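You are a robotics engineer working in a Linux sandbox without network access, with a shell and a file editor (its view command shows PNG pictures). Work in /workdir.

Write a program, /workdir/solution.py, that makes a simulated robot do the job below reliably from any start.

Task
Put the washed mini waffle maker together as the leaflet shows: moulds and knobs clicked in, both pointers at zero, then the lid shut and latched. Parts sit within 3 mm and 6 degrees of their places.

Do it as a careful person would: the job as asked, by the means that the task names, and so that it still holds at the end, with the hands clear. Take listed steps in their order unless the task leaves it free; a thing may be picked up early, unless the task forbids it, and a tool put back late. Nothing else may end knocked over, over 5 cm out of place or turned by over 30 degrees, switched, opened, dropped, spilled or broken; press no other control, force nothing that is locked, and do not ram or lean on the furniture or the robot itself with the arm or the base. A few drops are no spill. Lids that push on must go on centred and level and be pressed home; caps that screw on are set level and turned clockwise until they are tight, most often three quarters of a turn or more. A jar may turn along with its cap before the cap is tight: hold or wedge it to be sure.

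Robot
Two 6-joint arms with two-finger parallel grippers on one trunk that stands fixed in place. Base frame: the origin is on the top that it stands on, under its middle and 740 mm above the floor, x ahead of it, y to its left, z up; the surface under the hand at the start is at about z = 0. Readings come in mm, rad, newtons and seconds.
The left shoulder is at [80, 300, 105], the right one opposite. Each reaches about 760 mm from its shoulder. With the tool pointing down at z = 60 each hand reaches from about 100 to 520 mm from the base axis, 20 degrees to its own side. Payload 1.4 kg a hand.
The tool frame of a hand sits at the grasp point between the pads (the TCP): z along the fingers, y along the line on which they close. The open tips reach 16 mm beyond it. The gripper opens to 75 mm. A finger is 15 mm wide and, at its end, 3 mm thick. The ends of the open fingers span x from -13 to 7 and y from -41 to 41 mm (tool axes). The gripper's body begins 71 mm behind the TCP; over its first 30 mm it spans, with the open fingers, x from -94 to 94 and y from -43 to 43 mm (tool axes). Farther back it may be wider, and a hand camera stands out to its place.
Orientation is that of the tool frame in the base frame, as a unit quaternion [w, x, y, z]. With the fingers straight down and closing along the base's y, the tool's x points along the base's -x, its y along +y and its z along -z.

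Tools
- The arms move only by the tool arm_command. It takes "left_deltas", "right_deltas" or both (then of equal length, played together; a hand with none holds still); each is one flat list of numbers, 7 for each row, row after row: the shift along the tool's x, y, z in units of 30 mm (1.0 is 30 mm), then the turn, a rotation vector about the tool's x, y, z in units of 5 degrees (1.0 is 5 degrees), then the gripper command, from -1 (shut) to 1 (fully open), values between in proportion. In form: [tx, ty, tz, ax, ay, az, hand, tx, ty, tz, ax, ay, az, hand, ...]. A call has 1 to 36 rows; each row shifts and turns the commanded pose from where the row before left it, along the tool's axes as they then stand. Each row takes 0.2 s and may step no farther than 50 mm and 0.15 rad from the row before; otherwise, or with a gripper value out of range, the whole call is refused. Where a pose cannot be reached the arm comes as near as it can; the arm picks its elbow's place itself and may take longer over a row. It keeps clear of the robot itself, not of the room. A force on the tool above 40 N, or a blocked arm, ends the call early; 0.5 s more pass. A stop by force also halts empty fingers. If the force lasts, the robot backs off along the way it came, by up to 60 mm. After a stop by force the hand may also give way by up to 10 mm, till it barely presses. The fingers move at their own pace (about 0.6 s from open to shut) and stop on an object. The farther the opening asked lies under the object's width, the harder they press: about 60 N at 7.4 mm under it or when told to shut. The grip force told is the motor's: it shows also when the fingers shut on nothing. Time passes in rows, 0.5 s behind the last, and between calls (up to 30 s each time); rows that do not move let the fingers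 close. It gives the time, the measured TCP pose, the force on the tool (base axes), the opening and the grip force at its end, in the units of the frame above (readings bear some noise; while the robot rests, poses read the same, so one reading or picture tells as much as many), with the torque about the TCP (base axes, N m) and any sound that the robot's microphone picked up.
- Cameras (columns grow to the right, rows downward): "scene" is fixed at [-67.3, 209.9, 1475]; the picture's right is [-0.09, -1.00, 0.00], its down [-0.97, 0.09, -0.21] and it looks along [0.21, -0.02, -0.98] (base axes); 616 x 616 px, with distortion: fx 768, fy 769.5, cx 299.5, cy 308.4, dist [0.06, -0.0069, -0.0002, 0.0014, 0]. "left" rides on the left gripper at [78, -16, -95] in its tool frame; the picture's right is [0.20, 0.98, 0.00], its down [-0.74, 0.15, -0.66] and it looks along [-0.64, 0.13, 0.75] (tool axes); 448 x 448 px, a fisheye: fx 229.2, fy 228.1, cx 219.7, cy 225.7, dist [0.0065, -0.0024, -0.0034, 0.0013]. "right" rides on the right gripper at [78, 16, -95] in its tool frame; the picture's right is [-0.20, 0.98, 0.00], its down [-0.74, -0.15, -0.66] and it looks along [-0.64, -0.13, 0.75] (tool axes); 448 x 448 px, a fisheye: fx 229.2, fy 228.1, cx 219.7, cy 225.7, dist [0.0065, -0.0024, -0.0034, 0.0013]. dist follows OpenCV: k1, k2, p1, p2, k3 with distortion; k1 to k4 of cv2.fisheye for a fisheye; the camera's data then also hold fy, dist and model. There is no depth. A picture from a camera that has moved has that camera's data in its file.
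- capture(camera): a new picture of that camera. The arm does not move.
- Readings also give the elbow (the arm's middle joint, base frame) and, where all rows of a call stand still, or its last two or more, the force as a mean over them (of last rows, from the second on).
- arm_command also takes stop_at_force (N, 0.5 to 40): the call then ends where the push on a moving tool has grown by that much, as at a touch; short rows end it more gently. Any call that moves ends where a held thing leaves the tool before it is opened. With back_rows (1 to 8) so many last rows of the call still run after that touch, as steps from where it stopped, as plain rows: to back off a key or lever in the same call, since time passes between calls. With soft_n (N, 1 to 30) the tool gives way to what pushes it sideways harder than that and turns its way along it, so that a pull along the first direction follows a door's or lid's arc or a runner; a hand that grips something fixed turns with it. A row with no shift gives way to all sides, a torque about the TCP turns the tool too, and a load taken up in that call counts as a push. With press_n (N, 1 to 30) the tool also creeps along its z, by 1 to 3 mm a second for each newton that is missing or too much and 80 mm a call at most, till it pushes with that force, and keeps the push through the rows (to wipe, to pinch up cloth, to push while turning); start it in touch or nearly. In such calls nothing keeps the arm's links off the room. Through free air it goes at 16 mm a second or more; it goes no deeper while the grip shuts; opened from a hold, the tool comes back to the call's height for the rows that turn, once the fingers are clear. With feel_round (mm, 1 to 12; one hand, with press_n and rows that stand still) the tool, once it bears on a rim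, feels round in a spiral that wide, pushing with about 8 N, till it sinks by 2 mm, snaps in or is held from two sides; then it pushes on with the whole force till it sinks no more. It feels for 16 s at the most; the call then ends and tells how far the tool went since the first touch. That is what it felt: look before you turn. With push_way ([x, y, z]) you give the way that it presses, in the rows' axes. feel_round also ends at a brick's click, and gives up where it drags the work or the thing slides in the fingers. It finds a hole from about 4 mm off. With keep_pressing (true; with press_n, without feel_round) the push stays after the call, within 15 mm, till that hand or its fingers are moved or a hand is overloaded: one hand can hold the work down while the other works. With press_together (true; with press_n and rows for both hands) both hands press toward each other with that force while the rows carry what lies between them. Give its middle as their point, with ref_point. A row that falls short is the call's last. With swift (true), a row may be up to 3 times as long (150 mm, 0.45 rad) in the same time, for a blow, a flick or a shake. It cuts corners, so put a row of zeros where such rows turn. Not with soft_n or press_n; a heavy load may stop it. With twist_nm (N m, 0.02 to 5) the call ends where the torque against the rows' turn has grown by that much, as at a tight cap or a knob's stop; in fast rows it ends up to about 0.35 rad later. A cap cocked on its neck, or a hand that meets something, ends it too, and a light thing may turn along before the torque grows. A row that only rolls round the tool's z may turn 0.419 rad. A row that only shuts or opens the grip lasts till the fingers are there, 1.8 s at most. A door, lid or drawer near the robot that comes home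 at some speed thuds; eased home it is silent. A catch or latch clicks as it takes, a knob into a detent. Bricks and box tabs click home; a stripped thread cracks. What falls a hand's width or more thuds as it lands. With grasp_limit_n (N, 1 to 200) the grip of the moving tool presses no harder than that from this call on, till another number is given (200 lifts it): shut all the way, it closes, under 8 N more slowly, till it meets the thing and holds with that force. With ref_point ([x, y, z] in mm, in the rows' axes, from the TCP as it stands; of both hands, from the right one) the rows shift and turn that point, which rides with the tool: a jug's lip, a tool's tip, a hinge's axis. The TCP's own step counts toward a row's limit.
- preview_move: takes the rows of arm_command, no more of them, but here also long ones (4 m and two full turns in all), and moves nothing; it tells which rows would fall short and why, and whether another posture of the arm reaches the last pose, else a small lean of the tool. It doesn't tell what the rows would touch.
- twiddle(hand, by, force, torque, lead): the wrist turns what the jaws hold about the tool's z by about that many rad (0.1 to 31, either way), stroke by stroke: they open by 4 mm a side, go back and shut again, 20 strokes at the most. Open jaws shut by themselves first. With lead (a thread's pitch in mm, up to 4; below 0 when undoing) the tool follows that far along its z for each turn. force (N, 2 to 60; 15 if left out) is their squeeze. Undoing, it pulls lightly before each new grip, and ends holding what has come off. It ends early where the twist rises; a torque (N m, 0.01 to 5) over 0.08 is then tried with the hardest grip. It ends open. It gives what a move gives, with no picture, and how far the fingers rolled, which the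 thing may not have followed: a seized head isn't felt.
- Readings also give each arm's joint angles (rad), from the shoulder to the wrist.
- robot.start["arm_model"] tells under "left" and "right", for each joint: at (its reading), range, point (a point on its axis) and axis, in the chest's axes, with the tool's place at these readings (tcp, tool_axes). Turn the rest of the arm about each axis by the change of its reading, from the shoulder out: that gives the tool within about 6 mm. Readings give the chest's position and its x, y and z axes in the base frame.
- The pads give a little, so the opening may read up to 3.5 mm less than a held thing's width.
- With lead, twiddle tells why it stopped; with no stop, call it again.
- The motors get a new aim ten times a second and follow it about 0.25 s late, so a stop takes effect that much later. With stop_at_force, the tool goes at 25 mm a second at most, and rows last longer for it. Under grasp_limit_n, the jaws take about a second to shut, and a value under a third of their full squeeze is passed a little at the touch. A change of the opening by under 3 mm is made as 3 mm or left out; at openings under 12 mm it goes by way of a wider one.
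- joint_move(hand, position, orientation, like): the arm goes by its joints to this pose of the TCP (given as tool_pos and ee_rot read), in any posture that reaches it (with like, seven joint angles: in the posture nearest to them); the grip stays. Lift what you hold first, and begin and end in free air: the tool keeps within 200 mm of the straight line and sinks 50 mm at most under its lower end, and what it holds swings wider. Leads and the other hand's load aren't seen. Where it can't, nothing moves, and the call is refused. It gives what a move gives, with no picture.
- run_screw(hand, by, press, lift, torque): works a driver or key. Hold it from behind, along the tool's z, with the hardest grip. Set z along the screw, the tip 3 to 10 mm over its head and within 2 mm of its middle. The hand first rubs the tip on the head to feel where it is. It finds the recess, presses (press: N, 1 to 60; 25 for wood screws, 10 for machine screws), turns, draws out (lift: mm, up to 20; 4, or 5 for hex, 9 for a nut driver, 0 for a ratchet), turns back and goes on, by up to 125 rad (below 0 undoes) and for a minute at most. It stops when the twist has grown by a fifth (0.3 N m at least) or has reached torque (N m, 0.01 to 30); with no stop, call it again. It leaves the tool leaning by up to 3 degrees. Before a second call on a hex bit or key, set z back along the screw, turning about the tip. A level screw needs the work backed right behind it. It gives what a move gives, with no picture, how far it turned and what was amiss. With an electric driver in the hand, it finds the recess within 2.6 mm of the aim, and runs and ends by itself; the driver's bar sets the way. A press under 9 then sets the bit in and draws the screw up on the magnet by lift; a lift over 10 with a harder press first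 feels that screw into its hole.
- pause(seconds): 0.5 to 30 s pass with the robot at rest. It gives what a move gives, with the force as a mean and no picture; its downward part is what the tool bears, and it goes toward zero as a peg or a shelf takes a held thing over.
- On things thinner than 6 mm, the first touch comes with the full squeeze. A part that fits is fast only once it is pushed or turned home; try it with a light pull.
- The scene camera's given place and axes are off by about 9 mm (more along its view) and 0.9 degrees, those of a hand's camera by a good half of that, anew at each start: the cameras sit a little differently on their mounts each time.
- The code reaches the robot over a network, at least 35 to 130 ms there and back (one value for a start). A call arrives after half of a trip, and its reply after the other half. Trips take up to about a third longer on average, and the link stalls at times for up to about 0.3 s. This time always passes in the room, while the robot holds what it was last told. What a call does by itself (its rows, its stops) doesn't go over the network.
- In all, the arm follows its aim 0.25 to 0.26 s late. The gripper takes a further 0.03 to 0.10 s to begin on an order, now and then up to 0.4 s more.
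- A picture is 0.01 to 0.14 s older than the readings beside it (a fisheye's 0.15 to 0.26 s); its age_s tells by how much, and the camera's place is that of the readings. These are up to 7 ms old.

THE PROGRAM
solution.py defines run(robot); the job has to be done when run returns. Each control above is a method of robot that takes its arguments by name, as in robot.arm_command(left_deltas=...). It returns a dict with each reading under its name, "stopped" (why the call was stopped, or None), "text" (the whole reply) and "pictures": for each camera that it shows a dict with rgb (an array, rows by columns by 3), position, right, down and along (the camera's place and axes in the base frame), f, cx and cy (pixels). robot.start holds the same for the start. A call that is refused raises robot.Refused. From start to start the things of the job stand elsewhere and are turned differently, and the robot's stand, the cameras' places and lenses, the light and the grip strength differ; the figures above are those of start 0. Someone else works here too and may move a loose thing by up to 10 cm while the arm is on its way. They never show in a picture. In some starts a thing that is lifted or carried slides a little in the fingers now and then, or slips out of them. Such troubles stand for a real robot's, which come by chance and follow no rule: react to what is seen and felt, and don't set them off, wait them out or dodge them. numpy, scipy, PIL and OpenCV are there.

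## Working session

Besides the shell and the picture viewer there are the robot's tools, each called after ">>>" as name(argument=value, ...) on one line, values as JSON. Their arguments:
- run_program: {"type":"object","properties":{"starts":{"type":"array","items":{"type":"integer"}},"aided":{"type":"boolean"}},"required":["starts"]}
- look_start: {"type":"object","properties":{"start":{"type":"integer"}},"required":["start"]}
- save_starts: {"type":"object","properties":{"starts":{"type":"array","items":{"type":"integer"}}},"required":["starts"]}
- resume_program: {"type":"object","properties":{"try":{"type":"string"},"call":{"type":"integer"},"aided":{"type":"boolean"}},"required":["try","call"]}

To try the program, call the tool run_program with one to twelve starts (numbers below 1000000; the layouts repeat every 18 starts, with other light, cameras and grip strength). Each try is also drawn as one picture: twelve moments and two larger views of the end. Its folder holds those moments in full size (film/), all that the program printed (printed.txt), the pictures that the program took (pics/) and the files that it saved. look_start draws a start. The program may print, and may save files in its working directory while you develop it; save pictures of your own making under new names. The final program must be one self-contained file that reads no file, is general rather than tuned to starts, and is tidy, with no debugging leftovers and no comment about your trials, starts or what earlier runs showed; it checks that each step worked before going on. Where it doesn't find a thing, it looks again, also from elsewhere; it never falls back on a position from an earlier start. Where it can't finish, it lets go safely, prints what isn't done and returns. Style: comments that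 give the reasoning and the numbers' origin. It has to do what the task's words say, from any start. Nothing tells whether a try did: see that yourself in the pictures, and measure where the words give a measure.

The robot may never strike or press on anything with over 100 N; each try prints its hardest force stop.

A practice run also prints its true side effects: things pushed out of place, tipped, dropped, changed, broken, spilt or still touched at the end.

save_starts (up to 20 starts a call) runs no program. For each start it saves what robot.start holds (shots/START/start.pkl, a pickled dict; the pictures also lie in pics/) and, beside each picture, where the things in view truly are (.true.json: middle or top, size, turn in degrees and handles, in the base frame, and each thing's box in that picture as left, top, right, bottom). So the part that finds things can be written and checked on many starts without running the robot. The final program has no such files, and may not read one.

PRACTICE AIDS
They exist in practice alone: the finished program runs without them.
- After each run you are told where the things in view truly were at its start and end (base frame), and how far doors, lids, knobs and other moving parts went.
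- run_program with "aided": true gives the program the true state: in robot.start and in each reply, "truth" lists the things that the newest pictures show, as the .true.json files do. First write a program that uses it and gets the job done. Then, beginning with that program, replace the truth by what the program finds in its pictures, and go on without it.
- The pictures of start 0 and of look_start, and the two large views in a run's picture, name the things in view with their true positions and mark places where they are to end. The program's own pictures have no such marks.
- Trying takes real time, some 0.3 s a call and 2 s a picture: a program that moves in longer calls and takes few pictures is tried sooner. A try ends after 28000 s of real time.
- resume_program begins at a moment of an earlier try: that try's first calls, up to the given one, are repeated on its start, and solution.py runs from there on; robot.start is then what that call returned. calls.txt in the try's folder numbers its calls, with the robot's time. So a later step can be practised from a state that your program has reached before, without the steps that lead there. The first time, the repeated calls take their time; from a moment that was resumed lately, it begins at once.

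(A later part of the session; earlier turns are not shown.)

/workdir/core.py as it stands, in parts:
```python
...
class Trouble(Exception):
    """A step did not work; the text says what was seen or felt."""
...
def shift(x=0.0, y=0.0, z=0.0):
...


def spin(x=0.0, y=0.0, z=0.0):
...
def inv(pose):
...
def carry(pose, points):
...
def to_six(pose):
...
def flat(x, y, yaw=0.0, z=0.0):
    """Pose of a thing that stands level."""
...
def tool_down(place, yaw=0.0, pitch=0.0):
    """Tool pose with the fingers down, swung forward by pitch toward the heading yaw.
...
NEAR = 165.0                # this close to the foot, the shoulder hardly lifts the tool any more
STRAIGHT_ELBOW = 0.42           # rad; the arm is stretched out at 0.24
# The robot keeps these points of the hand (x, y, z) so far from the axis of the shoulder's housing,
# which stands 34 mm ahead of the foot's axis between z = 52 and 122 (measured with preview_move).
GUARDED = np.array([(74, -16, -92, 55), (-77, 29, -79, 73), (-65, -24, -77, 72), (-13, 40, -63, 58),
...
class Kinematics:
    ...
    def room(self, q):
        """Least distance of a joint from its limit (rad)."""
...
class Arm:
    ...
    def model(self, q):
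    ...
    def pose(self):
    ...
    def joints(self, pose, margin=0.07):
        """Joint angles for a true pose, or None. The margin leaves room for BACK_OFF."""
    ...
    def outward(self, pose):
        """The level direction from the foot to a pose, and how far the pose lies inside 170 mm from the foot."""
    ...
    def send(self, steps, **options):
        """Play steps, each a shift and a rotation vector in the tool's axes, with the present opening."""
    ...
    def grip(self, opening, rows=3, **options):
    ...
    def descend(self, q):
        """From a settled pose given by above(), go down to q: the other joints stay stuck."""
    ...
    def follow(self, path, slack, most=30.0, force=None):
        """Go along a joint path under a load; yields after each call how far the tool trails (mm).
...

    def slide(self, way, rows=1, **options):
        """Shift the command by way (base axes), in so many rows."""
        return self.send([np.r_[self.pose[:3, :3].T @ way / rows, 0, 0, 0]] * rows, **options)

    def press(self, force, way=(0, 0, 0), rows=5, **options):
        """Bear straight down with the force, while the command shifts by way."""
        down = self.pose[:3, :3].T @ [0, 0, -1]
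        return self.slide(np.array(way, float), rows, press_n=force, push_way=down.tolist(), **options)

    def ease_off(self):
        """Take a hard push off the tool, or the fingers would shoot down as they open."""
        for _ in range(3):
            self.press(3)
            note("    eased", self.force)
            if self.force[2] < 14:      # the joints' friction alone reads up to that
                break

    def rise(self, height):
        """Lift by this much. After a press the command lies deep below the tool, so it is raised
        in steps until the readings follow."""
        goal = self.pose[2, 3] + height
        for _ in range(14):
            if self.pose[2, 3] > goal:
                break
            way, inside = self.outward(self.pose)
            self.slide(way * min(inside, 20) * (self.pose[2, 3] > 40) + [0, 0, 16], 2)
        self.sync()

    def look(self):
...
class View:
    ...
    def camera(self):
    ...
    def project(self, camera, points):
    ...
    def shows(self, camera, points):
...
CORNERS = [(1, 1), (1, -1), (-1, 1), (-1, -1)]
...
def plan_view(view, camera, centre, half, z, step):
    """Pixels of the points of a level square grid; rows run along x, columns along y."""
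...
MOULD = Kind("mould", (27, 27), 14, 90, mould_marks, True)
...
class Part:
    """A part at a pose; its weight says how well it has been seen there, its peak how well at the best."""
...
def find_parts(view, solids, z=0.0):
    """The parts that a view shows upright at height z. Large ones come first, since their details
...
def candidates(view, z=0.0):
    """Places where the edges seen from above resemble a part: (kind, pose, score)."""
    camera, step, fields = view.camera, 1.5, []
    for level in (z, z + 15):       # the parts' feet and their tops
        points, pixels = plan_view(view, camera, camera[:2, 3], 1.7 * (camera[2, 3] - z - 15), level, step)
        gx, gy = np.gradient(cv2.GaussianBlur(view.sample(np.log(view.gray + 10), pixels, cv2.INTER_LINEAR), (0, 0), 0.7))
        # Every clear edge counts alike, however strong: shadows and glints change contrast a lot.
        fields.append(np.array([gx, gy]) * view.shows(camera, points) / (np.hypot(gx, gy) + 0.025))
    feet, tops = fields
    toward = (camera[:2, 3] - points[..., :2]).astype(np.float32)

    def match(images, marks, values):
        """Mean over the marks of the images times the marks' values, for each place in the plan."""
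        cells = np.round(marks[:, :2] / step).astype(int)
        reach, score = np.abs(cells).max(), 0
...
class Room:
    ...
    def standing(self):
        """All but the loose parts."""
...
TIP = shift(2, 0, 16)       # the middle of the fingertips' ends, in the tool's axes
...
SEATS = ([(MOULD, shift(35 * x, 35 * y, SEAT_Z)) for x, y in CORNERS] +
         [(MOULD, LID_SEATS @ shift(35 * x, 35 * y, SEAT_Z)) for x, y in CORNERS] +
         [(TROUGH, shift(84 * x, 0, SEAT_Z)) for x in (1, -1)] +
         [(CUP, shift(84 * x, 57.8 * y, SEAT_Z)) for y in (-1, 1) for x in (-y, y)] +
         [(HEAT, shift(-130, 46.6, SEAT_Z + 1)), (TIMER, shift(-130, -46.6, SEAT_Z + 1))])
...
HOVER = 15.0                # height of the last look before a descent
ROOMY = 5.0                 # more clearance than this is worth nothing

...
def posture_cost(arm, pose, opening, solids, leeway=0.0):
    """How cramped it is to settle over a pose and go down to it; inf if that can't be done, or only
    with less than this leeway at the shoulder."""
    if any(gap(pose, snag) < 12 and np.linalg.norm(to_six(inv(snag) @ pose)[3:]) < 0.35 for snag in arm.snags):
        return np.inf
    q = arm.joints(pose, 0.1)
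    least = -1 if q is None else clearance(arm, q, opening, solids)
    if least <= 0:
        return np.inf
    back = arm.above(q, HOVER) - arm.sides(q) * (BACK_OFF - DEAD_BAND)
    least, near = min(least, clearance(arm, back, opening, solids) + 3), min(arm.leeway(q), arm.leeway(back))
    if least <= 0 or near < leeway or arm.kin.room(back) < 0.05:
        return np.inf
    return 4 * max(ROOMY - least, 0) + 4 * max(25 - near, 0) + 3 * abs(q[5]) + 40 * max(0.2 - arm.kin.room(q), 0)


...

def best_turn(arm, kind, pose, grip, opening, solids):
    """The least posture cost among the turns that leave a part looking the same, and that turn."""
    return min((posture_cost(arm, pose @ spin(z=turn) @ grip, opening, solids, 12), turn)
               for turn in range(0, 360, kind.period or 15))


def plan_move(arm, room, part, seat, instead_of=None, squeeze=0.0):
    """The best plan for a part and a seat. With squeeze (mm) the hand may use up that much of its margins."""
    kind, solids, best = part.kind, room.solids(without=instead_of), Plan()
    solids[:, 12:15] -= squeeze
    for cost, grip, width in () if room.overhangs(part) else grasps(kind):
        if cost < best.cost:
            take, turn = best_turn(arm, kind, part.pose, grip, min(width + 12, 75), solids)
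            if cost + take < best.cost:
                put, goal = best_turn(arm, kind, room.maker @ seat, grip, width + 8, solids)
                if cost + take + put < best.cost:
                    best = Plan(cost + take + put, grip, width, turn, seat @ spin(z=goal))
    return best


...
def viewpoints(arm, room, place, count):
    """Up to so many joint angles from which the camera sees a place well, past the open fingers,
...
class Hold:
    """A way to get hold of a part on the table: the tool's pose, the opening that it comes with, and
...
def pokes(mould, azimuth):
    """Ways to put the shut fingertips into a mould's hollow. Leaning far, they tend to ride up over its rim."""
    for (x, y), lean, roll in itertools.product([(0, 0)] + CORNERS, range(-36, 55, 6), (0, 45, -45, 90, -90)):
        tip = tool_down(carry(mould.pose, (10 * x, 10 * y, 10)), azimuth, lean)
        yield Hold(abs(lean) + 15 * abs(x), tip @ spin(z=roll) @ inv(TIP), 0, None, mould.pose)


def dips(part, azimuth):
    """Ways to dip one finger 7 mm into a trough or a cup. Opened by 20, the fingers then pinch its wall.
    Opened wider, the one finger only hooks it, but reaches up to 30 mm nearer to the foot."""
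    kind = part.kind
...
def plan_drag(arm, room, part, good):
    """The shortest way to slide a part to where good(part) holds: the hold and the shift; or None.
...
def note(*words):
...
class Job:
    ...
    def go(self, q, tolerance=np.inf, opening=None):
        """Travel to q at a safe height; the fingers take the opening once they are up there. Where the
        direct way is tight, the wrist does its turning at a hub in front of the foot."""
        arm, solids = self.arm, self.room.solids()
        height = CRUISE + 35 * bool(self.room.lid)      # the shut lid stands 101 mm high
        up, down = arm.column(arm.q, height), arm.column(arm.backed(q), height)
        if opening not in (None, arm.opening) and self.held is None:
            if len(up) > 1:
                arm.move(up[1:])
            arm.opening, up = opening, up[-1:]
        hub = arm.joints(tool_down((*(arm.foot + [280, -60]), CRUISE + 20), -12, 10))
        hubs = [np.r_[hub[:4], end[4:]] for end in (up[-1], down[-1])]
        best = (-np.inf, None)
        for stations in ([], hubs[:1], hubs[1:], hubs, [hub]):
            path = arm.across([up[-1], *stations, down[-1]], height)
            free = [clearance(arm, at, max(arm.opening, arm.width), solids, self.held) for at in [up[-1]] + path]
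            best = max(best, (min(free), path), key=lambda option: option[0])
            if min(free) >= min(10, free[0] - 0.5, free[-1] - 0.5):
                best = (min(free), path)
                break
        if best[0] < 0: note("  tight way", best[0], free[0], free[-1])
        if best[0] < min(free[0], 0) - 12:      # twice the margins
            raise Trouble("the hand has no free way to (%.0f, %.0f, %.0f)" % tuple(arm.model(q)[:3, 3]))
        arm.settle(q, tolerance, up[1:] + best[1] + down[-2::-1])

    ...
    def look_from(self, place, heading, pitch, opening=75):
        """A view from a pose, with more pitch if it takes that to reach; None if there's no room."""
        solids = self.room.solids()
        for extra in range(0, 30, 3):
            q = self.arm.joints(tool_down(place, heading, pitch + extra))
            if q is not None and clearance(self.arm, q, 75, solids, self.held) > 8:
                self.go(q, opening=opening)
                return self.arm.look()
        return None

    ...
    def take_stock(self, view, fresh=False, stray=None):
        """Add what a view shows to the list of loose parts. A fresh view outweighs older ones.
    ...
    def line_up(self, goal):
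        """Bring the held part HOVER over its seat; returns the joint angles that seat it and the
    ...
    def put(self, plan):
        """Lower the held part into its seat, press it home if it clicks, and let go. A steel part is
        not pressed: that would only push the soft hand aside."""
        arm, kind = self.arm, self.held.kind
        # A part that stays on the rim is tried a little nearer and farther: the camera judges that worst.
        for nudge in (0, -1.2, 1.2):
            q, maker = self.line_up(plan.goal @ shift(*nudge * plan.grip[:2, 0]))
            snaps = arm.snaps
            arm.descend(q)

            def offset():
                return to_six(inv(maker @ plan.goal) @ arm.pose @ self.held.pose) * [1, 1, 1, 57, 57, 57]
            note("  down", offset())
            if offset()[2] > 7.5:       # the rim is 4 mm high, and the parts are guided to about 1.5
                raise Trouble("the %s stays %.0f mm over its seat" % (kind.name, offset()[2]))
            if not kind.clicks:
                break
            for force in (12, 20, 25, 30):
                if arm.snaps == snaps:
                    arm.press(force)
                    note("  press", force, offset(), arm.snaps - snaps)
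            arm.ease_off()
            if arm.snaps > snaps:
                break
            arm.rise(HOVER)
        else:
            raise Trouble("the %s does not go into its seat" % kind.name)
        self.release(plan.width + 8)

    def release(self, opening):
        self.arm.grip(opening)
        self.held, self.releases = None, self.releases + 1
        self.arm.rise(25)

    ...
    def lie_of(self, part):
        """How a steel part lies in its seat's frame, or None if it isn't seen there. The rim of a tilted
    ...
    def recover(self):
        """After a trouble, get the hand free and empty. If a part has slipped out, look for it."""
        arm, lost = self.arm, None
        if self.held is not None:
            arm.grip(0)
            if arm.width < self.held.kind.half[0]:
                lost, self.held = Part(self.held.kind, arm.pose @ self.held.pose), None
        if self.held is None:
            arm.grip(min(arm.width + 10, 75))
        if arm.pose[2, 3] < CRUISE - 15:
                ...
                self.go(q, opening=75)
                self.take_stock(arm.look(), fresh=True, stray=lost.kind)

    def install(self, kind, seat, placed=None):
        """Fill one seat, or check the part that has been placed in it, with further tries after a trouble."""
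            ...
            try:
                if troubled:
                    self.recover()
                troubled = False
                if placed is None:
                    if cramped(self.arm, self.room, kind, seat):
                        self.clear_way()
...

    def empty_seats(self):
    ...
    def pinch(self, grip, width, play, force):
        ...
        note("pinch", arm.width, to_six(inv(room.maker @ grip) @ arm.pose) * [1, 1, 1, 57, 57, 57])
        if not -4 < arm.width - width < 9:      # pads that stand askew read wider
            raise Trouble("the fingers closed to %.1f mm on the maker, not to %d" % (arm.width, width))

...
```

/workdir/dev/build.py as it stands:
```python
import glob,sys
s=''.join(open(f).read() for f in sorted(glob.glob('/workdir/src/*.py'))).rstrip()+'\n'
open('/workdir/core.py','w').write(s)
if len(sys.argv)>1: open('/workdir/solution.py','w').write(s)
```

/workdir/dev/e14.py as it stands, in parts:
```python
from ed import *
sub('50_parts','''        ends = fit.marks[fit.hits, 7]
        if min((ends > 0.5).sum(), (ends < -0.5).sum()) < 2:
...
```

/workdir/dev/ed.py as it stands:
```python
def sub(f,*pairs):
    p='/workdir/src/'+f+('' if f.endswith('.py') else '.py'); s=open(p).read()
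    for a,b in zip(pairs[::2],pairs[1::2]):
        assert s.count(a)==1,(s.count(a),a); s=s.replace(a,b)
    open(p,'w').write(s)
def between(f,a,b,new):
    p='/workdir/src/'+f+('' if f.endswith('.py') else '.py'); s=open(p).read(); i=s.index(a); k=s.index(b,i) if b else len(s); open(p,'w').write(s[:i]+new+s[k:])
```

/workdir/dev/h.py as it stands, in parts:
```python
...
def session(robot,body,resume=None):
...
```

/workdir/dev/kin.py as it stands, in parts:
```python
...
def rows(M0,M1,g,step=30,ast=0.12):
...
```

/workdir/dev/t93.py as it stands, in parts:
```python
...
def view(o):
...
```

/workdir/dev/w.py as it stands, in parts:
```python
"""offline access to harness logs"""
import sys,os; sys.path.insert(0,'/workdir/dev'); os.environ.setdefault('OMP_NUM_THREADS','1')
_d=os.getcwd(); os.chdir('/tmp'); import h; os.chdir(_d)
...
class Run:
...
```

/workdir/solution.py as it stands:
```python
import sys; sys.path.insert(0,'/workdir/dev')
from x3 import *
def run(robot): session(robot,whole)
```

```bash
cd /workdir && cp -r src src_bak_042 && cat > /tmp/e1.py <<'EOF'
import sys; sys.path.insert(0,'/workdir/dev')
from ed import *
# 1
sub('80_job','''if opening not in (None, arm.opening) and self.held is None:''','''if opening not in (None, arm.opening):''',
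'''self.go(q, opening=opening)
                return self.arm.look()''','''self.go(q, opening=opening if self.held is None else None)
                return self.arm.look()''')
# 2
sub('85_lid','''        if not -4 < arm.width - width < 9:      # pads that stand askew read wider
''','''        if not -4 < arm.width - width < play / 2:       # pads that stand askew read wider
''')
# 3
sub('80_job','''"""After a trouble, get the hand free and empty. If a part has slipped out, look for it."""''',
'''"""After a trouble, get the hand free and empty. If a part has slipped out, look for it and return it."""''',
'''                self.take_stock(arm.look(), fresh=True, stray=lost.kind)
''','''                self.take_stock(arm.look(), fresh=True, stray=lost.kind)
        return lost
''',
'''                if troubled:
                    self.recover()
                troubled = False
                if placed is None:
''','''                if troubled and self.recover() and not kind.clicks and self.lie_of(Part(kind, seat)) is not None:
                    placed = Part(kind, seat)       # it has slipped into its seat
                troubled = False
                if placed is None:
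''')
# 4
sub('20_arm','''    def slide(self, way, rows=1, **options):
        """Shift the command by way (base axes), in so many rows."""
        return self.send([np.r_[self.pose[:3, :3].T @ way / rows, 0, 0, 0]] * rows, **options)

    def press(self, force, way=(0, 0, 0), rows=5, **options):
        """Bear straight down with the force, while the command shifts by way."""
        down = self.pose[:3, :3].T @ [0, 0, -1]
        return self.slide(np.array(way, float), rows, press_n=force, push_way=down.tolist(), **options)

    def ease_off(self):
        """Take a hard push off the tool, or the fingers would shoot down as they open."""
        for _ in range(3):
            self.press(3)
            note("    eased", self.force)
            if self.force[2] < 14:      # the joints' friction alone reads up to that
                break
''','''    def slide(self, way, rows=1, turn=(0, 0, 0), **options):
        """Shift the command by way and turn it by a rotation vector (base axes, rad), in so many rows."""
        return self.send([np.ravel(np.array([way, turn]) @ self.pose[:3, :3]) / rows] * rows, **options)

    def press(self, force, way=(0, 0, 0), rows=5, turn=(0, 0, 0)):
        """Bear straight down with the force, while the command shifts and turns."""
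        down = self.pose[:3, :3].T @ [0, 0, -1]
        return self.slide(way, rows, turn, press_n=force, push_way=down.tolist())

    def press_home(self):
        """Press ever harder till something snaps; returns whether it did. The push bends the soft
        wrist by some 2 degrees for each 6 N, which would cock the part, so the command turns against that."""
        start, snaps, turned = self.pose, self.snaps, np.zeros(3)
        for force in (12, 20, 25, 30, 30):
            if self.snaps == snaps:
                tilt = to_six(self.pose @ inv(start))[3:] * [1, 1, 0]
                turn = -1.5 * tilt * min(1, 0.07 / np.linalg.norm(tilt)) if np.linalg.norm(tilt) > 0.025 else np.zeros(3)
                self.press(force, turn=turn)
                turned += turn
                note("  press", force, (self.pose - start)[:3, 3], np.degrees(to_six(self.pose @ inv(start))[3:]), np.degrees(turned), self.snaps - snaps)
        # Under the push the fingers would shoot down as they open. The joints' friction alone reads up to 14 N.
        for turn in (-turned, (0, 0, 0), (0, 0, 0)):
            self.press(3, turn=turn)
            note("    eased", self.force)
            if self.force[2] < 14:
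                break
        return self.snaps > snaps
''')
between('80_job','''            q, maker = self.line_up(plan.goal @ shift(*nudge''','''    def release(self''','''            q, maker = self.line_up(plan.goal @ shift(*nudge * plan.grip[:2, 0]))
            snaps = arm.snaps
            arm.descend(q)
            height = (inv(maker @ plan.goal) @ arm.pose @ self.held.pose)[2, 3]
            note("  down", to_six(inv(maker @ plan.goal) @ arm.pose @ self.held.pose) * [1, 1, 1, 57, 57, 57])
            if height > 7.5:        # the rim is 4 mm high, and the parts are guided to about 1.5
                raise Trouble("the %s stays %.0f mm over its seat" % (kind.name, height))
            if not kind.clicks or arm.snaps > snaps or arm.press_home():
                return self.release(plan.width + 8)
            arm.rise(HOVER)
        arm.snags.append(arm.model(q))
        raise Trouble("the %s does not go into its seat" % kind.name)

''')
sub('70_plan','''def best_turn(arm, kind, pose, grip, opening, solids):
    """The least posture cost among the turns that leave a part looking the same, and that turn."""
    return min((posture_cost(arm, pose @ spin(z=turn) @ grip, opening, solids, 12), turn)
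               for turn in range(0, 360, kind.period or 15))
''','''def best_turn(arm, kind, pose, grip, opening, solids, pressed=False):
    """The least posture cost among the turns that leave a part looking the same, and that turn.
    Fingers that lean across the plane of the arm give way most under a push."""
    def cost(tool):
        across = np.degrees(np.arcsin(abs(np.cross(arm.outward(tool)[0], tool[:3, 2])[2])))
        return posture_cost(arm, tool, opening, solids, 12) + pressed * LATERAL * max(across - 6, 0)

    return min((cost(pose @ spin(z=turn) @ grip), turn) for turn in range(0, 360, kind.period or 15))
''','''room.maker @ seat, grip, width + 8, solids)
                if cost + take + put''','''room.maker @ seat, grip, width + 8, solids, kind.clicks)
                if cost + take + put''','''ROOMY = 5.0 ''','''LATERAL = 2
ROOMY = 5.0 ''')
# 6
sub('70_plan','''    return 4 * max(ROOMY - least, 0) + 4 * max(25 - near, 0) + 3 * abs(q[5]) + 40 * max(0.2 - arm.kin.room(q), 0)
''','''    return (4 * max(ROOMY - least, 0) + 4 * max(25 - near, 0) + 3 * abs(q[5]) +
            40 * max(0.2 - arm.kin.room(q), 0) + 100 * max(BENT_ELBOW - q[2], 0))
''')
sub('20_arm','''STRAIGHT_ELBOW = 0.42           # rad; the arm is stretched out at 0.24
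''','''STRAIGHT_ELBOW = 0.42       # rad; the arm is stretched out at 0.24
BENT_ELBOW = 0.85           # with less, the force readings grow so unsteady that they stop the arm in free air
''','''        in steps until the readings follow."""''','''        in steps until the readings follow. The way slants outward near the foot and inward far from it."""''',
'''            self.slide(way * min(inside, 20) * (self.pose[2, 3] > 40) + [0, 0, 16], 2)''',
'''            slant = min(inside, 20) - 20 * (self.q[2] < BENT_ELBOW)
            self.slide(way * slant * (self.pose[2, 3] > 40) + [0, 0, 16], 2)''')
EOF
python /tmp/e1.py && python dev/build.py && python dev/lint.py; d=runs/042_start114; grep -n -B3 -A3 STOP $d/notes.txt | cut -c1-170 | head -70
```

```text
undefined set() set() unused set() set() {'reply'}
114-239 p48   tight way -4.42 53.47 -4.42
115-241 p49   refit 0.72 89 [ 2.6 -2.6  1.8  0.  -0.1 -0.6]
116-241 p49 TROUBLE the arm does not reach (575, 68, 28)
117:244 p49   STOP stopped in row 2 (left hand): the force on the tool passed its limit at 40 N (the readings are from after the stop); the
118-244 p49   TEXT arm_command stopped in row 2 (left hand): the force on the tool passed its limit at 40 N (the readings are from after the stop); the commanded pose is 
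119:246 p49   STOP stopped in row 2 (left hand): the force on the tool passed its limit at 40 N (the readings are from after the stop); the
120:247 p49   STOP stopped in row 2 (left hand): the force on the tool passed its limit at 40 N (the readings are from after the stop); the
121:248 p49   STOP stopped in row 2 (left hand): the force on the tool passed its limit at 40 N (the readings are from after the stop); the
122:249 p49   STOP stopped in row 2 (left hand): the force on the tool passed its limit at 40 N (the readings are from after the stop); the
123:250 p49   STOP stopped in row 2 (left hand): the force on the tool passed its limit at 40 N (the readings are from after the stop); the
124:251 p49   STOP stopped in row 2 (left hand): the force on the tool passed its limit at 40 N (the readings are from after the stop); the
125:253 p49   STOP stopped in row 1 (left hand): the force on the tool passed its limit at 40 N (the readings are from after the stop); the
126-253 p49   TEXT arm_command stopped in row 1 (left hand): the force on the tool passed its limit at 40 N (the readings are from after the stop); the commanded pose is 
127:255 p49   STOP stopped in row 2 (left hand): the force on the tool passed its limit at 40 N (the readings are from after the stop); the
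128-260 p50 drag [-88.8  14.5   0. ]
129-260 p50 hold mould [579.2  65.6] 0 None lean 30.00 cost 31.86
130-263 p51   refit 0.78 105 [-5.6  2.7 -2.4  0.1 -0.  -0.3]
```

```bash
cd /workdir && grep -h " pinch " runs/04[0-2]*/notes.txt runs/03[5-9]*/notes.txt | awk '{print $4}' | sort -n | tr '\n' ' '; echo; cat dev/t108.py; sed -n 1,200p src/40_maker.py | grep -n "def plan_view" -A16
```

```text
23.20 23.30 23.40 23.40 23.40 23.40 23.40 23.40 23.50 23.50 23.50 23.60 23.60 23.60 23.60 23.60 23.60 23.60 23.80 23.80 24.10 24.40 24.40 24.40 24.60 24.70 24.70 24.90 24.90 24.90 25.10 25.20 25.20 25.20 25.20 25.20 25.20 26.00 26.00 29.60 29.60 29.70 29.70 29.80 29.80 29.80 29.80 29.80 29.80 29.80 29.80 29.90 29.90 29.90 29.90 29.90 34.10 34.50 34.80 34.80 41.70 41.70 41.70 41.80 41.80 41.80 41.80 41.80 41.80 41.80 41.80 41.80 41.80 41.80 41.80 41.90 41.90 41.90 41.90 41.90 41.90 41.90 41.90 41.90 41.90 41.90 41.90 41.90 41.90 41.90 41.90 41.90 41.90 41.90 41.90 41.90 41.90 41.90 41.90 41.90 41.90 41.90 41.90 41.90 42.00 42.00 42.00 42.00 42.00 42.00 42.00 42.00 42.10 42.10 42.10 42.10 42.20 44.20 44.90 45.20 67.60 67.60 67.60 68.00 
from w import *
np.set_printoptions(precision=2,suppress=True,linewidth=200)
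core.note=lambda *w:None
V=pickle.load(open('/tmp/heldcups.pkl','rb'))
def mk(rf,zf,far):
    FL=circle(rf,zf,1,DARKER,24); FT=circle(13,0,1,EITHER,24)
    def marks(eye):
        mouth=CUP_MOUTH.copy()
        through=FL[:,:2]+(eye[:2]-FL[:,:2])*(16-zf)/(eye[2]-zf)
        return np.vstack([mouth,FL[np.linalg.norm(through,axis=1)<10],FT[facing(FT,eye)>0.3]])
    return marks
res=[]
for n,i,(tag,pic,st,tr) in V:
    j=pickle.loads(st); v=View(j.arm,pic); mount=j.arm.mount
    try: j.sight_held(v)
    except Trouble: continue
    P=j.held.pose; K=Kind('c',(13,13),16,0,mk(11.75,1.1,0),False)
    m=part_sight(v,mount,K,P)[2]; local=inv(P)@mount
    f,ac,c=v.find_edges(local,m,4); miss=((f-v.project(local,m[:,:3]))*ac).sum(1)
    r=[]
    for z in (16,1.1,0):
        s=(np.abs(m[:,2]-z)<.01); g=s&(c>0.03); r+=[s.sum(),g.sum(),np.median(miss[g]) if g.any() else np.nan,np.median(c[s])]
    res.append(r)
res=np.array(res); print(np.nanpercentile(res,[5,25,50,75,95],axis=0))
47:def plan_view(view, camera, centre, half, z, step):
48-    """Pixels of the points of a level square grid; rows run along x, columns along y."""
49-    offsets = np.arange(-half, half + step / 2, step)
50-    x, y = np.meshgrid(centre[0] + offsets, centre[1] + offsets, indexing="ij")
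51-    points = np.stack([x, y, np.full_like(x, z)], -1)
52-    return points, view.project(camera, points)
53-
54-
55-def search_maker(view, seated=(), held=None):
56-    """Find the maker anywhere in a view: match the pattern of its rims, seen from above, then fit."""
57-    step, half = 2.0, 380
58-    points, pixels = plan_view(view, view.camera, view.arm.model(view.q)[:2, 3], half, FLOOR, step)
59-    log = np.log(view.gray + 10)
60-    lines = np.clip(cv2.morphologyEx(cv2.GaussianBlur(log, (0, 0), 0.7), cv2.MORPH_BLACKHAT, np.ones((5, 5))), 0, 0.25)
61-    seen = view.shows(view.camera, points)
62-    plan = view.sample(cv2.GaussianBlur(lines, (0, 0), 0.7), pixels, cv2.INTER_LINEAR) * seen
63-    weight = cv2.GaussianBlur(seen.astype(np.float32), (0, 0), 6) + 1e-3
```

```bash
cd /workdir && cat > solution.py <<'EOF'
import sys; sys.path.insert(0,'/workdir/dev')
from x3 import *
import core
core.LATERAL=0
def body(j):
    for kind,seat in j.empty_seats()[:2]: j.install(kind,seat)
def run(robot): session(robot,body,('042_start118',29))
EOF
cat runs/042_start119/printed.txt | head; grep -n -v -E "refit|came down|held|maker 0|press|eased| down " runs/042_start119/notes.txt | cut -c1-260 | tail -40
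```

```text
Trying again: the mould is not seen under the hand
Stopped: a mould could not be put into its seat
undone ['mould (1) not seated', 'drip trough (2) not seated', 'corner cup (4) not seated', 'heat knob (1) not seated', 'timer knob (1) not seated', 'lid not shut', 'lid not latched']
real 989 cpu 215 pics 90
1:2 p-1   TEXT arm_command left joints allow a turn about the tool's z of: [2.094, -2.094]
2:3 p-1   TEXT capture taken
3:29 p13 calibrated 5 0.76
4:29 p13 maker [417.9 486.6] -2.22 wall 629.40
5:31 p14 (corn 496.00 81.00 0.20) (corn 95.00 214.00 0.20) (moul 216.00 93.00 1.20) (heat 222.00 185.00 2.30) (drip 363.00 -330.00 0.20) (corn 78.00 -252.00 0.30) (corn 410.00 188.00 0.20) (moul 346.00 78.00 2.80) (moul 341.00 7.00 2.70) (moul 432.00 8.00 2.60
6:31 p14 STATE x t 73.50
7:33 p15 mould [35. 35.] from [204.6  14.3] cost 11.43 pitch 10.00
10:40 p16   gripped 53.20 [-0.3  0.3  0.1  0.1 -0.5  0. ]
20:57 p18 STATE mould t 153.80
21:60 p19 mould [ 35. -35.] from [345.8  78.1] cost 5.44 pitch 5.00
24:67 p20   gripped 52.80 [-0.2  0.3  0.5  0.1  0.  -0.2]
34:84 p22 STATE mould t 205.10
35:87 p23 mould [-35.  35.] from [216.7  91.5] cost 7.35 pitch 5.00
38:93 p24   gripped 52.80 [-0.8  0.3  1.7 -0.1 -0.1  0.1]
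48:108 p26 STATE mould t 251.30
49:111 p27 mould [-35. -35.] from [341.8   4.7] cost 6.29 pitch 5.00
52:118 p28   gripped 53.20 [-0.7  1.3  1.4  0.1 -0.3  0.1]
61:134 p30 STATE mould t 302.90
62:137 p31 mould [  35.5 -148.3] from [440.2  85.1] cost 1.90 pitch 5.00
65:144 p32   gripped 52.80 [-1.9 -0.6  1.   0.4 -0.3 -0.1]
75:158 p34 STATE mould t 345.90
76:161 p35 mould [  35.5 -218.3] from [432.7   7.8] cost 3.47 pitch 5.00
79:168 p36   gripped 52.80 [-2.2 -1.2  2.5  0.5 -0.2 -0.1]
88:182 p38 STATE mould t 389.40
89:185 p39 mould [ -34.5 -148.3] from [546.3  73.8] cost 6.94 pitch 20.00
92:192 p40   gripped 52.80 [-0.6 -0.   1.9  0.  -0.1  0.1]
101:206 p42 STATE mould t 432.90
102:209 p43 drag [-114.7    7.8    0. ]
103:209 p43 hold mould [635.4 103.2] 0 None lean 30.00 cost 47.15
104:209 p43   tight way -1.83 30.75 2.77
106:212 p44 TROUBLE the mould is not seen under the hand
107:215 p44   TEXT arm_command left hand out of reach, approached as far as the arm can: row 2 (row 2: the arm can't take that pose from this posture; short by 5.0 mm and 0.0 rad)
108:219 p45   hint mould 0.09 9 7.57
```

>>> resume_program(try="042_start118", call=29, aided=true)

```text
start 118: the program ran to its end; ended at 312 s after 133 calls; force stops 0; side effects: none; picture: runs/043_start118/film.png
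truly, at the start (base frame, mm): mini waffle maker middle [371.0, 412.0, 28.0], turned -88.0 degrees; drip trough middle [264.0, 232.0, 8.0], turned -95.0 degrees; drip trough middle [135.0, 220.0, 8.0], turned -57.0 degrees; corner cup middle [328.0, 112.0, 8.0], turned -114.0 degrees; corner cup middle [188.0, 107.0, 8.0], turned -86.0 degrees; corner cup middle [462.0, 118.0, 8.0], turned -76.0 degrees; corner cup middle [497.0, 61.0, 8.0], turned -117.0 degrees; mini mould middle [127.0, 34.0, 7.0], turned -67.0 degrees; mini mould middle [181.0, -80.0, 7.0], turned -113.0 degrees; mini mould middle [328.0, -22.0, 7.0], turned -95.0 degrees; mini mould middle [323.0, -102.0, 7.0], turned -90.0 degrees; mini mould middle [413.0, 42.0, 7.0], turned -60.0 degrees; mini mould middle [418.0, -67.0, 7.0], turned -97.0 degrees; mini mould middle [576.0, -5.0, 7.0], turned -63.0 degrees; mini mould middle [583.0, -114.0, 7.0], turned -110.0 degrees; heat knob middle [107.0, 154.0, 9.0], turned -99.0 degrees
truly, at the end (base frame, mm): mini waffle maker middle [371.0, 412.0, 28.0], turned -88.0 degrees; drip trough middle [264.0, 232.0, 8.0], turned -95.0 degrees; drip trough middle [135.0, 220.0, 8.0], turned -57.0 degrees; corner cup middle [328.0, 112.0, 8.0], turned -114.0 degrees; corner cup middle [188.0, 107.0, 8.0], turned -86.0 degrees; corner cup middle [462.0, 118.0, 8.0], turned -76.0 degrees; corner cup middle [497.0, 61.0, 8.0], turned -117.0 degrees; mini mould middle [428.0, 457.0, 43.0], turned 2.0 degrees; mini mould middle [430.0, 387.0, 43.0], turned 2.0 degrees; mini mould middle [328.0, -22.0, 7.0], turned -95.0 degrees; mini mould middle [323.0, -102.0, 7.0], turned -90.0 degrees; mini mould middle [413.0, 42.0, 7.0], turned -60.0 degrees;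 mini mould middle [418.0, -67.0, 7.0], turned -97.0 degrees; mini mould middle [576.0, -5.0, 7.0], turned -63.0 degrees; mini mould middle [583.0, -114.0, 7.0], turned -110.0 degrees; heat knob middle [107.0, 154.0, 9.0], turned -99.0 degrees
Trying again: the mould does not go into its seat
real 370 cpu 8 pics 16
```

```bash
cd /workdir && cut -c1-170 runs/043_start118/notes.txt | grep -v -E "refit|maker 0|TEXT"
```

```text
31 p0 mould [35. 35.] from [133.3  34.4] cost 20.14 pitch 20.00
38 p1   came down [-0.1 -0.2  1.2] [1, 2]
39 p1   gripped 52.90 [-0.3  0.1  1.1  0.2  0.1  0.2]
43 p2   held 0.88 84 2 [-0.3  0.5 -0.7 -0.1  1.3 -0.1]
45 p3   held 0.80 82 2 [-0.7  0.7  0.1  0.  -2.1  0. ]
49 p3   down [ 0.5  0.4  2.3  0.5  0.2 -0.2]
50 p3   press 12 [-0.1  1.2 -1.3] [ 1.5  0.2 -0.2] [0. 0. 0.] 0
51 p3   press 20 [-0.3  1.1 -2.5] [ 2.3  0.2 -0.2] [-2.2 -0.3  0. ] 0
52 p3   press 25 [-0.4  1.5 -3.8] [ 2.4 -0.  -0.2] [-5.7 -0.6  0. ] 0
53 p3   press 30 [-0.6  2.  -4.8] [ 1.8 -0.5 -0.1] [-9.2 -0.6  0. ] 0
54 p3   press 30 [-0.9  1.9 -8.6] [ 1.6  0.1 -0.1] [-12.    0.1   0. ] 0
55 p3     eased [-3.5 -4.5 16.3]
56 p3     eased [-5.7 -3.7  8.6]
62 p4   held 0.83 79 2 [-0.6  0.6 -0.2  0.2 -2.3  0. ]
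64 p5   held 0.84 80 2 [-0.4  0.6 -0.4  0.1 -2.  -0.1]
69 p5   down [-0.2  0.1  3.1  0.3  0.5  0.1]
70 p5   press 12 [-0.   0.8 -2. ] [ 1.8 -0.1 -0.1] [0. 0. 0.] 0
71 p5   press 20 [-0.3  1.2 -3.3] [ 2.4 -0.1 -0.1] [-2.7  0.2  0. ] 0
72 p5   press 25 [-0.5  1.2 -4.1] [ 2.1 -0.1 -0.1] [-6.3  0.3  0. ] 0
73 p5   press 30 [-0.7  1.4 -5.5] [ 2.  -0.1 -0.1] [-9.5  0.5  0. ] 0
74 p5   press 30 [-1.2  1.4 -9. ] [ 1.5  0.4 -0.1] [-12.5   0.7   0. ] 0
75 p5     eased [-1.5 -3.9 16.4]
76 p5     eased [-6.  -3.1  8.3]
82 p6   held 0.84 80 2 [-0.4  0.5 -0.5  0.1 -1.8 -0.1]
84 p7   held 0.84 80 2 [-0.4  0.5 -0.6  0.2 -2.  -0. ]
87 p7   down [-0.3  0.7  3.   0.3  0.1  0.1]
88 p7   press 12 [-0.4  1.4 -1.5] [ 1.7  0.3 -0.2] [0. 0. 0.] 0
89 p7   press 20 [-0.5  1.3 -3.4] [ 2.5  0.3 -0.1] [-2.6 -0.4  0. ] 0
90 p7   press 25 [-0.9  1.7 -3.9] [ 2.4 -0.4 -0.1] [-6.4 -0.9  0. ] 0
91 p7   press 30 [-1.1  1.6 -5.2] [ 2.2 -0.2 -0.2] [-9.9 -0.3  0. ] 0
92 p7   press 30 [-1.5  1.7 -8.9] [ 1.5  0.2 -0.3] [-13.2  -0.    0. ] 0
93 p7     eased [-3.8 -4.  17.1]
94 p7     eased [-7.6 -3.5  6.6]
98 p7 TROUBLE the mould does not go into its seat
103 p7 set down at [189.   23.3]
107 p7   set [ 0.4 -0.3  1.2]
116 p8 mould [35. 35.] from [184.1  24.9] cost 23.51 pitch 5.00
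121 p9   came down [-1.7  1.1  0.8] [1, 2]
122 p9   gripped 52.90 [-1.9 -0.5  1.   0.2  0.1  0. ]
124 p10   held 0.82 90 2 [-0.8  0.7  0.6  0.4 -0.4  0.1]
126 p11   held 0.75 83 2 [-0.1  0.6 -0.4  0.4  0.1  0. ]
128 p11   down [-0.1  0.1  1.7  0.3  0.2  0.2]
129 p11   press 12 [ 0.2  0.3 -1. ] [ 0.1 -0.5  0. ] [0. 0. 0.] 0
130 p11   press 20 [ 0.1  0.2 -1.9] [ 0.8 -1.1 -0.1] [0. 0. 0.] 0
131 p11   press 25 [-0.4 -0.1 -3.7] [ 1.  -1.8 -0. ] [0. 0. 0.] 1
132 p11     eased [-7.9 -3.   7. ]
137 p11 STATE mould t 262.30
138 p11   tight way -4.25 -4.25 51.82
140 p12 mould [ 35. -35.] from [187.1 -79.7] cost 3.96 pitch 5.00
145 p13   came down [-0.4  0.8  0. ] [1, 2]
146 p13   gripped 52.90 [-0.6  0.7  0.1 -0.  -0.3  0.1]
149 p14   held 0.86 94 2 [ 0.   0.6  0.1  0.3 -0.2  0.3]
151 p15   held 0.78 84 2 [ 0.2  0.5 -0.2  0.4 -0.1  0.2]
153 p15   down [ 0.4  0.1  2.4  0.4 -0.1  0.1]
154 p15   press 12 [-0.1 -0.2 -2.7] [ 0.   0.  -0.1] [0. 0. 0.] 0
155 p15   press 20 [-0.1 -0.1 -3.6] [ 0.4 -1.  -0.1] [0. 0. 0.] 0
156 p15   press 25 [-0.1  0.2 -5.4] [ 0.6 -1.8 -0.1] [0. 0. 0.] 1
157 p15     eased [-7.2 -0.7  6. ]
162 p15 STATE mould t 311.80
```

```bash
cd /workdir && cat > /tmp/e2.py <<'EOF'
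import sys; sys.path.insert(0,'/workdir/dev')
from ed import *
between('20_arm','''    def slide(self''','''    def rise(self''','''    def slide(self, way, rows=1, **options):
        """Shift the command by way (base axes), in so many rows."""
        return self.send([np.r_[self.pose[:3, :3].T @ way / rows, 0, 0, 0]] * rows, **options)

    def press(self, force, way=(0, 0, 0), rows=5):
        """Bear straight down with the force, while the command shifts by way."""
        down = self.pose[:3, :3].T @ [0, 0, -1]
        return self.slide(np.array(way, float), rows, press_n=force, push_way=down.tolist())

    def press_home(self):
        """Press ever harder till something snaps, which takes up to 25 N; returns whether it did."""
        start, snaps = self.pose, self.snaps
        for force in (12, 20, 25, 30):
            if self.snaps == snaps:
                self.press(force)
                note("  press", force, (self.pose - start)[:3, 3], np.degrees(to_six(self.pose @ inv(start))[3:]), self.snaps - snaps)
        for _ in range(3):      # under the push, the fingers would shoot down as they open
            self.press(3)
            note("    eased", self.force)
            if self.force[2] < 14:      # the joints' friction alone reads up to that
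                break
        return self.snaps > snaps

''')
sub('70_plan','''LATERAL = 2
''','','''pressed * LATERAL * max''','''pressed * 2 * max''','''    Fingers that lean across the plane of the arm give way most under a push."""''','''    A part that is to be pressed home tends to jam if the fingers lean across the plane of the arm."""''')
sub('80_job','''            height = (inv(maker @ plan.goal) @ arm.pose @ self.held.pose)[2, 3]
''','''            height = (inv(maker @ plan.goal) @ arm.pose @ self.held.pose)[2, 3]
''')
EOF
python /tmp/e2.py && python dev/build.py && python dev/lint.py; grep -n -A40 "^209 p43 drag" runs/042_start119/notes.txt | cut -c1-200; cat dev/w.py
```

```text
undefined set() set() unused set() set() {'reply'}
102:209 p43 drag [-114.7    7.8    0. ]
103-209 p43 hold mould [635.4 103.2] 0 None lean 30.00 cost 47.15
104-209 p43   tight way -1.83 30.75 2.77
105-212 p44   refit 0.10 12 [ 5.  -4.9  1.3 -0.   0.  -3.9]
106-212 p44 TROUBLE the mould is not seen under the hand
107-215 p44   TEXT arm_command left hand out of reach, approached as far as the arm can: row 2 (row 2: the arm can't take that pose from this posture; short by 5.0 mm and 0.0 rad)
108-219 p45   hint mould 0.09 9 7.57
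"""offline access to harness logs"""
import sys,os; sys.path.insert(0,'/workdir/dev'); os.environ.setdefault('OMP_NUM_THREADS','1')
_d=os.getcwd(); os.chdir('/tmp'); import h; os.chdir(_d)
from u import *
import core
core.note=lambda *w: print(*map(h.fmt,w))
_Part=core.Part; core.Part.peak=1.0; core.Arm.snags=[]; core.Arm.sag=np.zeros(6); core.Room.pulled=0.0
class Run:
    def __init__(s,name): s.L=pickle.load(open(f'/workdir/runs/{name}/log.pkl','rb')); s.name=name
    def __len__(s): return len(s.L)
    def __getitem__(s,i):
        tag,pic,st,tr=s.L[i]; j=pickle.loads(st); v=View(j.arm,pic); v.tag=tag; v.truth=tr; v.job=j; return v
def sheet(run,ix,cols=4,size=340,half=None):
    R=Run(run) if isinstance(run,str) else run; ims=[]
    for i in ix:
        v=R[i]; im=cv2.resize(draw(v,k=1),(size,size)) if half is None else crop(v,v.arm.mount,np.array([0,0,25.]),half,size)
        cv2.putText(im,'%d %s'%(i,v.tag),(3,14),0,.45,(0,255,255)); ims.append(im)
    save('/workdir/v/a.png',ims,cols)
if __name__=='__main__':
    sheet(sys.argv[1],[int(a) for a in sys.argv[5:]],int(sys.argv[2]),int(sys.argv[3]),int(sys.argv[4]) or None)
```

```bash
cd /workdir && cat > dev/t109.py <<'EOF'
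from w import *
R=Run('042_start119'); print(len(R))
tgt=np.array([697,40,0.])
for i in range(43,len(R)):
    v=R[i]; T=v.truth or []; T=T['things'] if isinstance(T,dict) else T
    m=[t['centre'] for t in T if t['name']=='mini mould' and t['centre'][2]<20]
    cam=v.camera; px=v.project(cam,tgt+[0,0,14])
    if v.shows(cam,(tgt+[0,0,14])[None])[0]:
        c=[(p[:2,3].round(),round(float(s),2)) for k,p,s in candidates(v) if k is MOULD and np.hypot(*(p[:2,3]-tgt[:2]))<40]
        print(i,v.tag,m,'cam',cam[:3,3].round(),'d',np.hypot(*(cam[:2,3]-tgt[:2])).round(),'half',round(1.7*(cam[2,3]-15)),c)
EOF
cd dev && python t109.py
```

```text
90
43 inspect<choose [[625.0, 100.0, 7.0]] cam [423. 162. 171.] d 300.0 half 266 []
45 inspect<choose [[685.0, 39.0, 7.0]] cam [423. 164. 166.] d 301.0 half 257 [(array([676.,  54.]), 0.45)]
49 look_from<survey [[685.0, 39.0, 7.0]] cam [124. 167. 230.] d 587.0 half 365 []
50 look_from<survey [[685.0, 39.0, 7.0]] cam [167.   5. 218.] d 531.0 half 346 []
52 look_from<survey [[685.0, 39.0, 7.0]] cam [395. 125. 208.] d 314.0 half 328 [(array([674.,  49.]), 0.43), (array([698.,  40.]), 0.67)]
55 look_from<look_into_gap [[685.0, 39.0, 7.0]] cam [422.  66. 163.] d 276.0 half 252 [(array([670.,  44.]), 0.42)]
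56 look_from<maker_views [[685.0, 39.0, 7.0]] cam [318. 440. 206.] d 551.0 half 325 []
60 look_from<maker_views [[685.0, 39.0, 7.0]] cam [312. 330. 220.] d 482.0 half 349 []
62 look_from<survey [[685.0, 39.0, 7.0]] cam [162. 225. 220.] d 566.0 half 349 []
63 look_from<survey [[685.0, 39.0, 7.0]] cam [208. 247. 239.] d 531.0 half 380 []
66 look_from<survey [[685.0, 39.0, 7.0]] cam [304.  38. 210.] d 393.0 half 332 []
67 look_from<survey [[685.0, 39.0, 7.0]] cam [325. 137. 221.] d 385.0 half 350 [(array([667.,  51.]), 0.5)]
68 look_from<survey [[685.0, 39.0, 7.0]] cam [251. 373. 221.] d 557.0 half 350 []
69 look_from<look_into_gap [[685.0, 39.0, 7.0]] cam [422.  65. 163.] d 276.0 half 252 [(array([669.,  43.]), 0.39)]
70 look_from<maker_views [[685.0, 39.0, 7.0]] cam [317. 440. 205.] d 552.0 half 323 []
74 look_from<maker_views [[685.0, 39.0, 7.0]] cam [313. 330. 221.] d 481.0 half 350 []
81 look_from<survey [[685.0, 39.0, 7.0]] cam [358.  44. 209.] d 339.0 half 329 [(array([670.,  48.]), 0.39)]
82 look_from<survey [[685.0, 39.0, 7.0]] cam [252.  29. 220.] d 446.0 half 349 []
84 look_from<look_into_gap [[685.0, 39.0, 7.0]] cam [422.  66. 162.] d 276.0 half 250 [(array([672.,  48.]), 0.38)]
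85 look_from<maker_views [[685.0, 39.0, 7.0]] cam [318. 440. 205.] d 551.0 half 324 []
89 look_from<maker_views [[685.0, 39.0, 7.0]] cam [313. 331. 220.] d 482.0 half 349 []
```

```bash
cd /workdir && cat > /tmp/e3.py <<'EOF'
import sys; sys.path.insert(0,'/workdir/dev')
from ed import *
sub('50_parts','''    camera, step, fields = view.camera, 1.5, []
    for level in (z, z + 15):       # the parts' feet and their tops
        points, pixels = plan_view(view, camera, camera[:2, 3], 1.7 * (camera[2, 3] - z - 15), level, step)
''','''    camera, step, fields = view.camera, 1.5, []
    height, ahead = camera[2, 3] - z - 15, camera[:2, 2] / np.linalg.norm(camera[:2, 2])
    for level in (z, z + 15):       # the parts' feet and their tops
        points, pixels = plan_view(view, camera, camera[:2, 3] + 0.6 * height * ahead, 1.65 * height, level, step)
''')
sub('70_plan','''    """Ways to put the shut fingertips into a mould's hollow. Leaning far, they tend to ride up over its rim."""
    for (x, y), lean, roll in itertools.product([(0, 0)] + CORNERS, range(-36, 55, 6), (0, 45, -45, 90, -90)):
        tip = tool_down(carry(mould.pose, (10 * x, 10 * y, 10)), azimuth, lean)
        yield Hold(abs(lean) + 15 * abs(x), tip @ spin(z=roll) @ inv(TIP), 0, None, mould.pose)
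''','''    """Ways to put the shut fingertips into a mould's hollow. Leaning far, they tend to ride up over
    its rim, the more so if they are rolled."""
    spots = [mould.pose[:3, :3] @ (10 * x, 10 * y, 0) for x, y in [(0, 0)] + CORNERS]
    spots.append(carry(spin(z=azimuth), (-14, 0, 0)))
    for spot, lean, roll in itertools.product(spots, range(-36, 67, 6), (0, 45, -45, 90, -90)):
        tip = tool_down(mould.pose[:3, 3] + spot + [0, 0, 10], azimuth, lean)
        yield Hold(abs(lean) + np.linalg.norm(spot) + abs(roll) / 45 * max(lean - 30, 0),
                   tip @ spin(z=roll) @ inv(TIP), 0, None, mould.pose)
''')
EOF
python /tmp/e3.py && python dev/build.py && cd dev && python t109.py && cat > t110.py <<'EOF'
from w import *
import time
R=Run('042_start119')
for i in (45,52,55,67,81):
    v=R[i]; print(i,[(p.kind.name,p.pose[:2,3].round(),round(p.weight,2)) for p in find_parts(v,v.job.room.standing()) if p.pose[0,3]>600])
v=R[45]; j=v.job; arm,room=j.arm,j.room; arm.snags=[]; room.loose=[p for p in room.loose if p.kind is not MOULD]
seat=SEATS[7][1]
for r in (640,660,680,690,700,710,720,730,740):
    p=Part(MOULD,flat(*arm.foot,-22)@flat(r,0,10),1.0)
    t=time.time(); d=plan_drag(arm,room,p,lambda there: plan_move(arm,room,there,seat,p).grip is not None)
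    print(r,p.pose[:2,3].round(),None if d is None else (np.degrees(np.arccos(-d[0].pose[2,2])).round(),d[0].cost.round(),d[1].round(),arm.joints(d[0].pose).round(2)),round(time.time()-t,1),[ (arm.model(q)@arm.mount)[:3,3].round() for q in viewpoints(arm,room,p.pose[:3,3],3)])
EOF
python t110.py
```

```text
90
43 inspect<choose [[625.0, 100.0, 7.0]] cam [423. 162. 171.] d 300.0 half 266 []
45 inspect<choose [[685.0, 39.0, 7.0]] cam [423. 164. 166.] d 301.0 half 257 [(array([675.,  53.]), 0.46), (array([698.,  41.]), 0.62)]
49 look_from<survey [[685.0, 39.0, 7.0]] cam [124. 167. 230.] d 587.0 half 365 []
50 look_from<survey [[685.0, 39.0, 7.0]] cam [167.   5. 218.] d 531.0 half 346 []
52 look_from<survey [[685.0, 39.0, 7.0]] cam [395. 125. 208.] d 314.0 half 328 [(array([673.,  49.]), 0.43), (array([699.,  40.]), 0.67)]
55 look_from<look_into_gap [[685.0, 39.0, 7.0]] cam [422.  66. 163.] d 276.0 half 252 [(array([673.,  48.]), 0.44), (array([700.,  42.]), 0.62)]
56 look_from<maker_views [[685.0, 39.0, 7.0]] cam [318. 440. 206.] d 551.0 half 325 []
60 look_from<maker_views [[685.0, 39.0, 7.0]] cam [312. 330. 220.] d 482.0 half 349 [(array([664.,  63.]), 0.48), (array([694.,  45.]), 0.42), (array([714.,  69.]), 0.3)]
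62 look_from<survey [[685.0, 39.0, 7.0]] cam [162. 225. 220.] d 566.0 half 349 []
63 look_from<survey [[685.0, 39.0, 7.0]] cam [208. 247. 239.] d 531.0 half 380 []
66 look_from<survey [[685.0, 39.0, 7.0]] cam [304.  38. 210.] d 393.0 half 332 [(array([669.,  43.]), 0.42), (array([698.,  41.]), 0.6)]
67 look_from<survey [[685.0, 39.0, 7.0]] cam [325. 137. 221.] d 385.0 half 350 [(array([668.,  51.]), 0.45), (array([695.,  41.]), 0.32)]
68 look_from<survey [[685.0, 39.0, 7.0]] cam [251. 373. 221.] d 557.0 half 350 []
69 look_from<look_into_gap [[685.0, 39.0, 7.0]] cam [422.  65. 163.] d 276.0 half 252 [(array([659.,  53.]), 0.35), (array([674.,  47.]), 0.43), (array([700.,  41.]), 0.62), (array([715.,  34.]), 0.31)]
70 look_from<maker_views [[685.0, 39.0, 7.0]] cam [317. 440. 205.] d 552.0 half 323 []
74 look_from<maker_views [[685.0, 39.0, 7.0]] cam [313. 330. 221.] d 481.0 half 350 [(array([672.,  67.]), 0.46), (array([695.,  46.]), 0.4)]
81 look_from<survey [[685.0, 39.0, 7.0]] cam [358.  44. 209.] d 339.0 half 329 [(array([670.,  49.]), 0.41), (array([696.,  43.]), 0.4)]
82 look_from<survey [[685.0, 39.0, 7.0]] cam [252.  29. 220.] d 446.0 half 349 [(array([661.,  43.]), 0.43), (array([692.,  38.]), 0.52)]
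84 look_from<look_into_gap [[685.0, 39.0, 7.0]] cam [422.  66. 162.] d 276.0 half 250 [(array([672.,  48.]), 0.41), (array([698.,  42.]), 0.6), (array([714.,  34.]), 0.3)]
85 look_from<maker_views [[685.0, 39.0, 7.0]] cam [318. 440. 205.] d 551.0 half 324 []
89 look_from<maker_views [[685.0, 39.0, 7.0]] cam [313. 331. 220.] d 482.0 half 349 [(array([671.,  65.]), 0.45), (array([692.,  35.]), 0.37), (array([718.,  62.]), 0.31)]
45 [('mould', array([697.,  41.]), np.float64(0.24)), ('corner cup', array([666.,  70.]), np.float64(0.33))]
52 [('mould', array([696.,  40.]), np.float64(0.19))]
55 [('mould', array([698.,  42.]), np.float64(0.35))]
67 [('mould', array([696.,  41.]), np.float64(0.17))]
81 [('mould', array([697.,  43.]), np.float64(0.13))]
640 [653.  60.] (np.float64(42.0), np.float64(54.0), array([-153.,   62.,    0.]), array([ 0.38,  1.08,  0.73,  0.64,  1.54, -0.  ])) 2.9 [array([389., 154., 184.])]
660 [672.  53.] (np.float64(42.0), np.float64(80.0), array([-153.,   62.,    0.]), array([ 0.38,  1.14,  0.62,  0.69,  1.54, -0.  ])) 2.8 [array([408., 147., 184.])]
680 [690.  45.] None 2.7 []
690 [700.  41.] (np.float64(48.0), np.float64(112.0), array([-238.,  -33.,    0.]), array([0.34, 1.18, 0.64, 0.52, 1.52, 0.76])) 3.1 []
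700 [709.  38.] None 2.9 []
710 [718.  34.] None 3.0 []
720 [727.  30.] None 2.8 []
730 [737.  26.] None 2.9 []
740 [746.  23.] None 2.8 []
```

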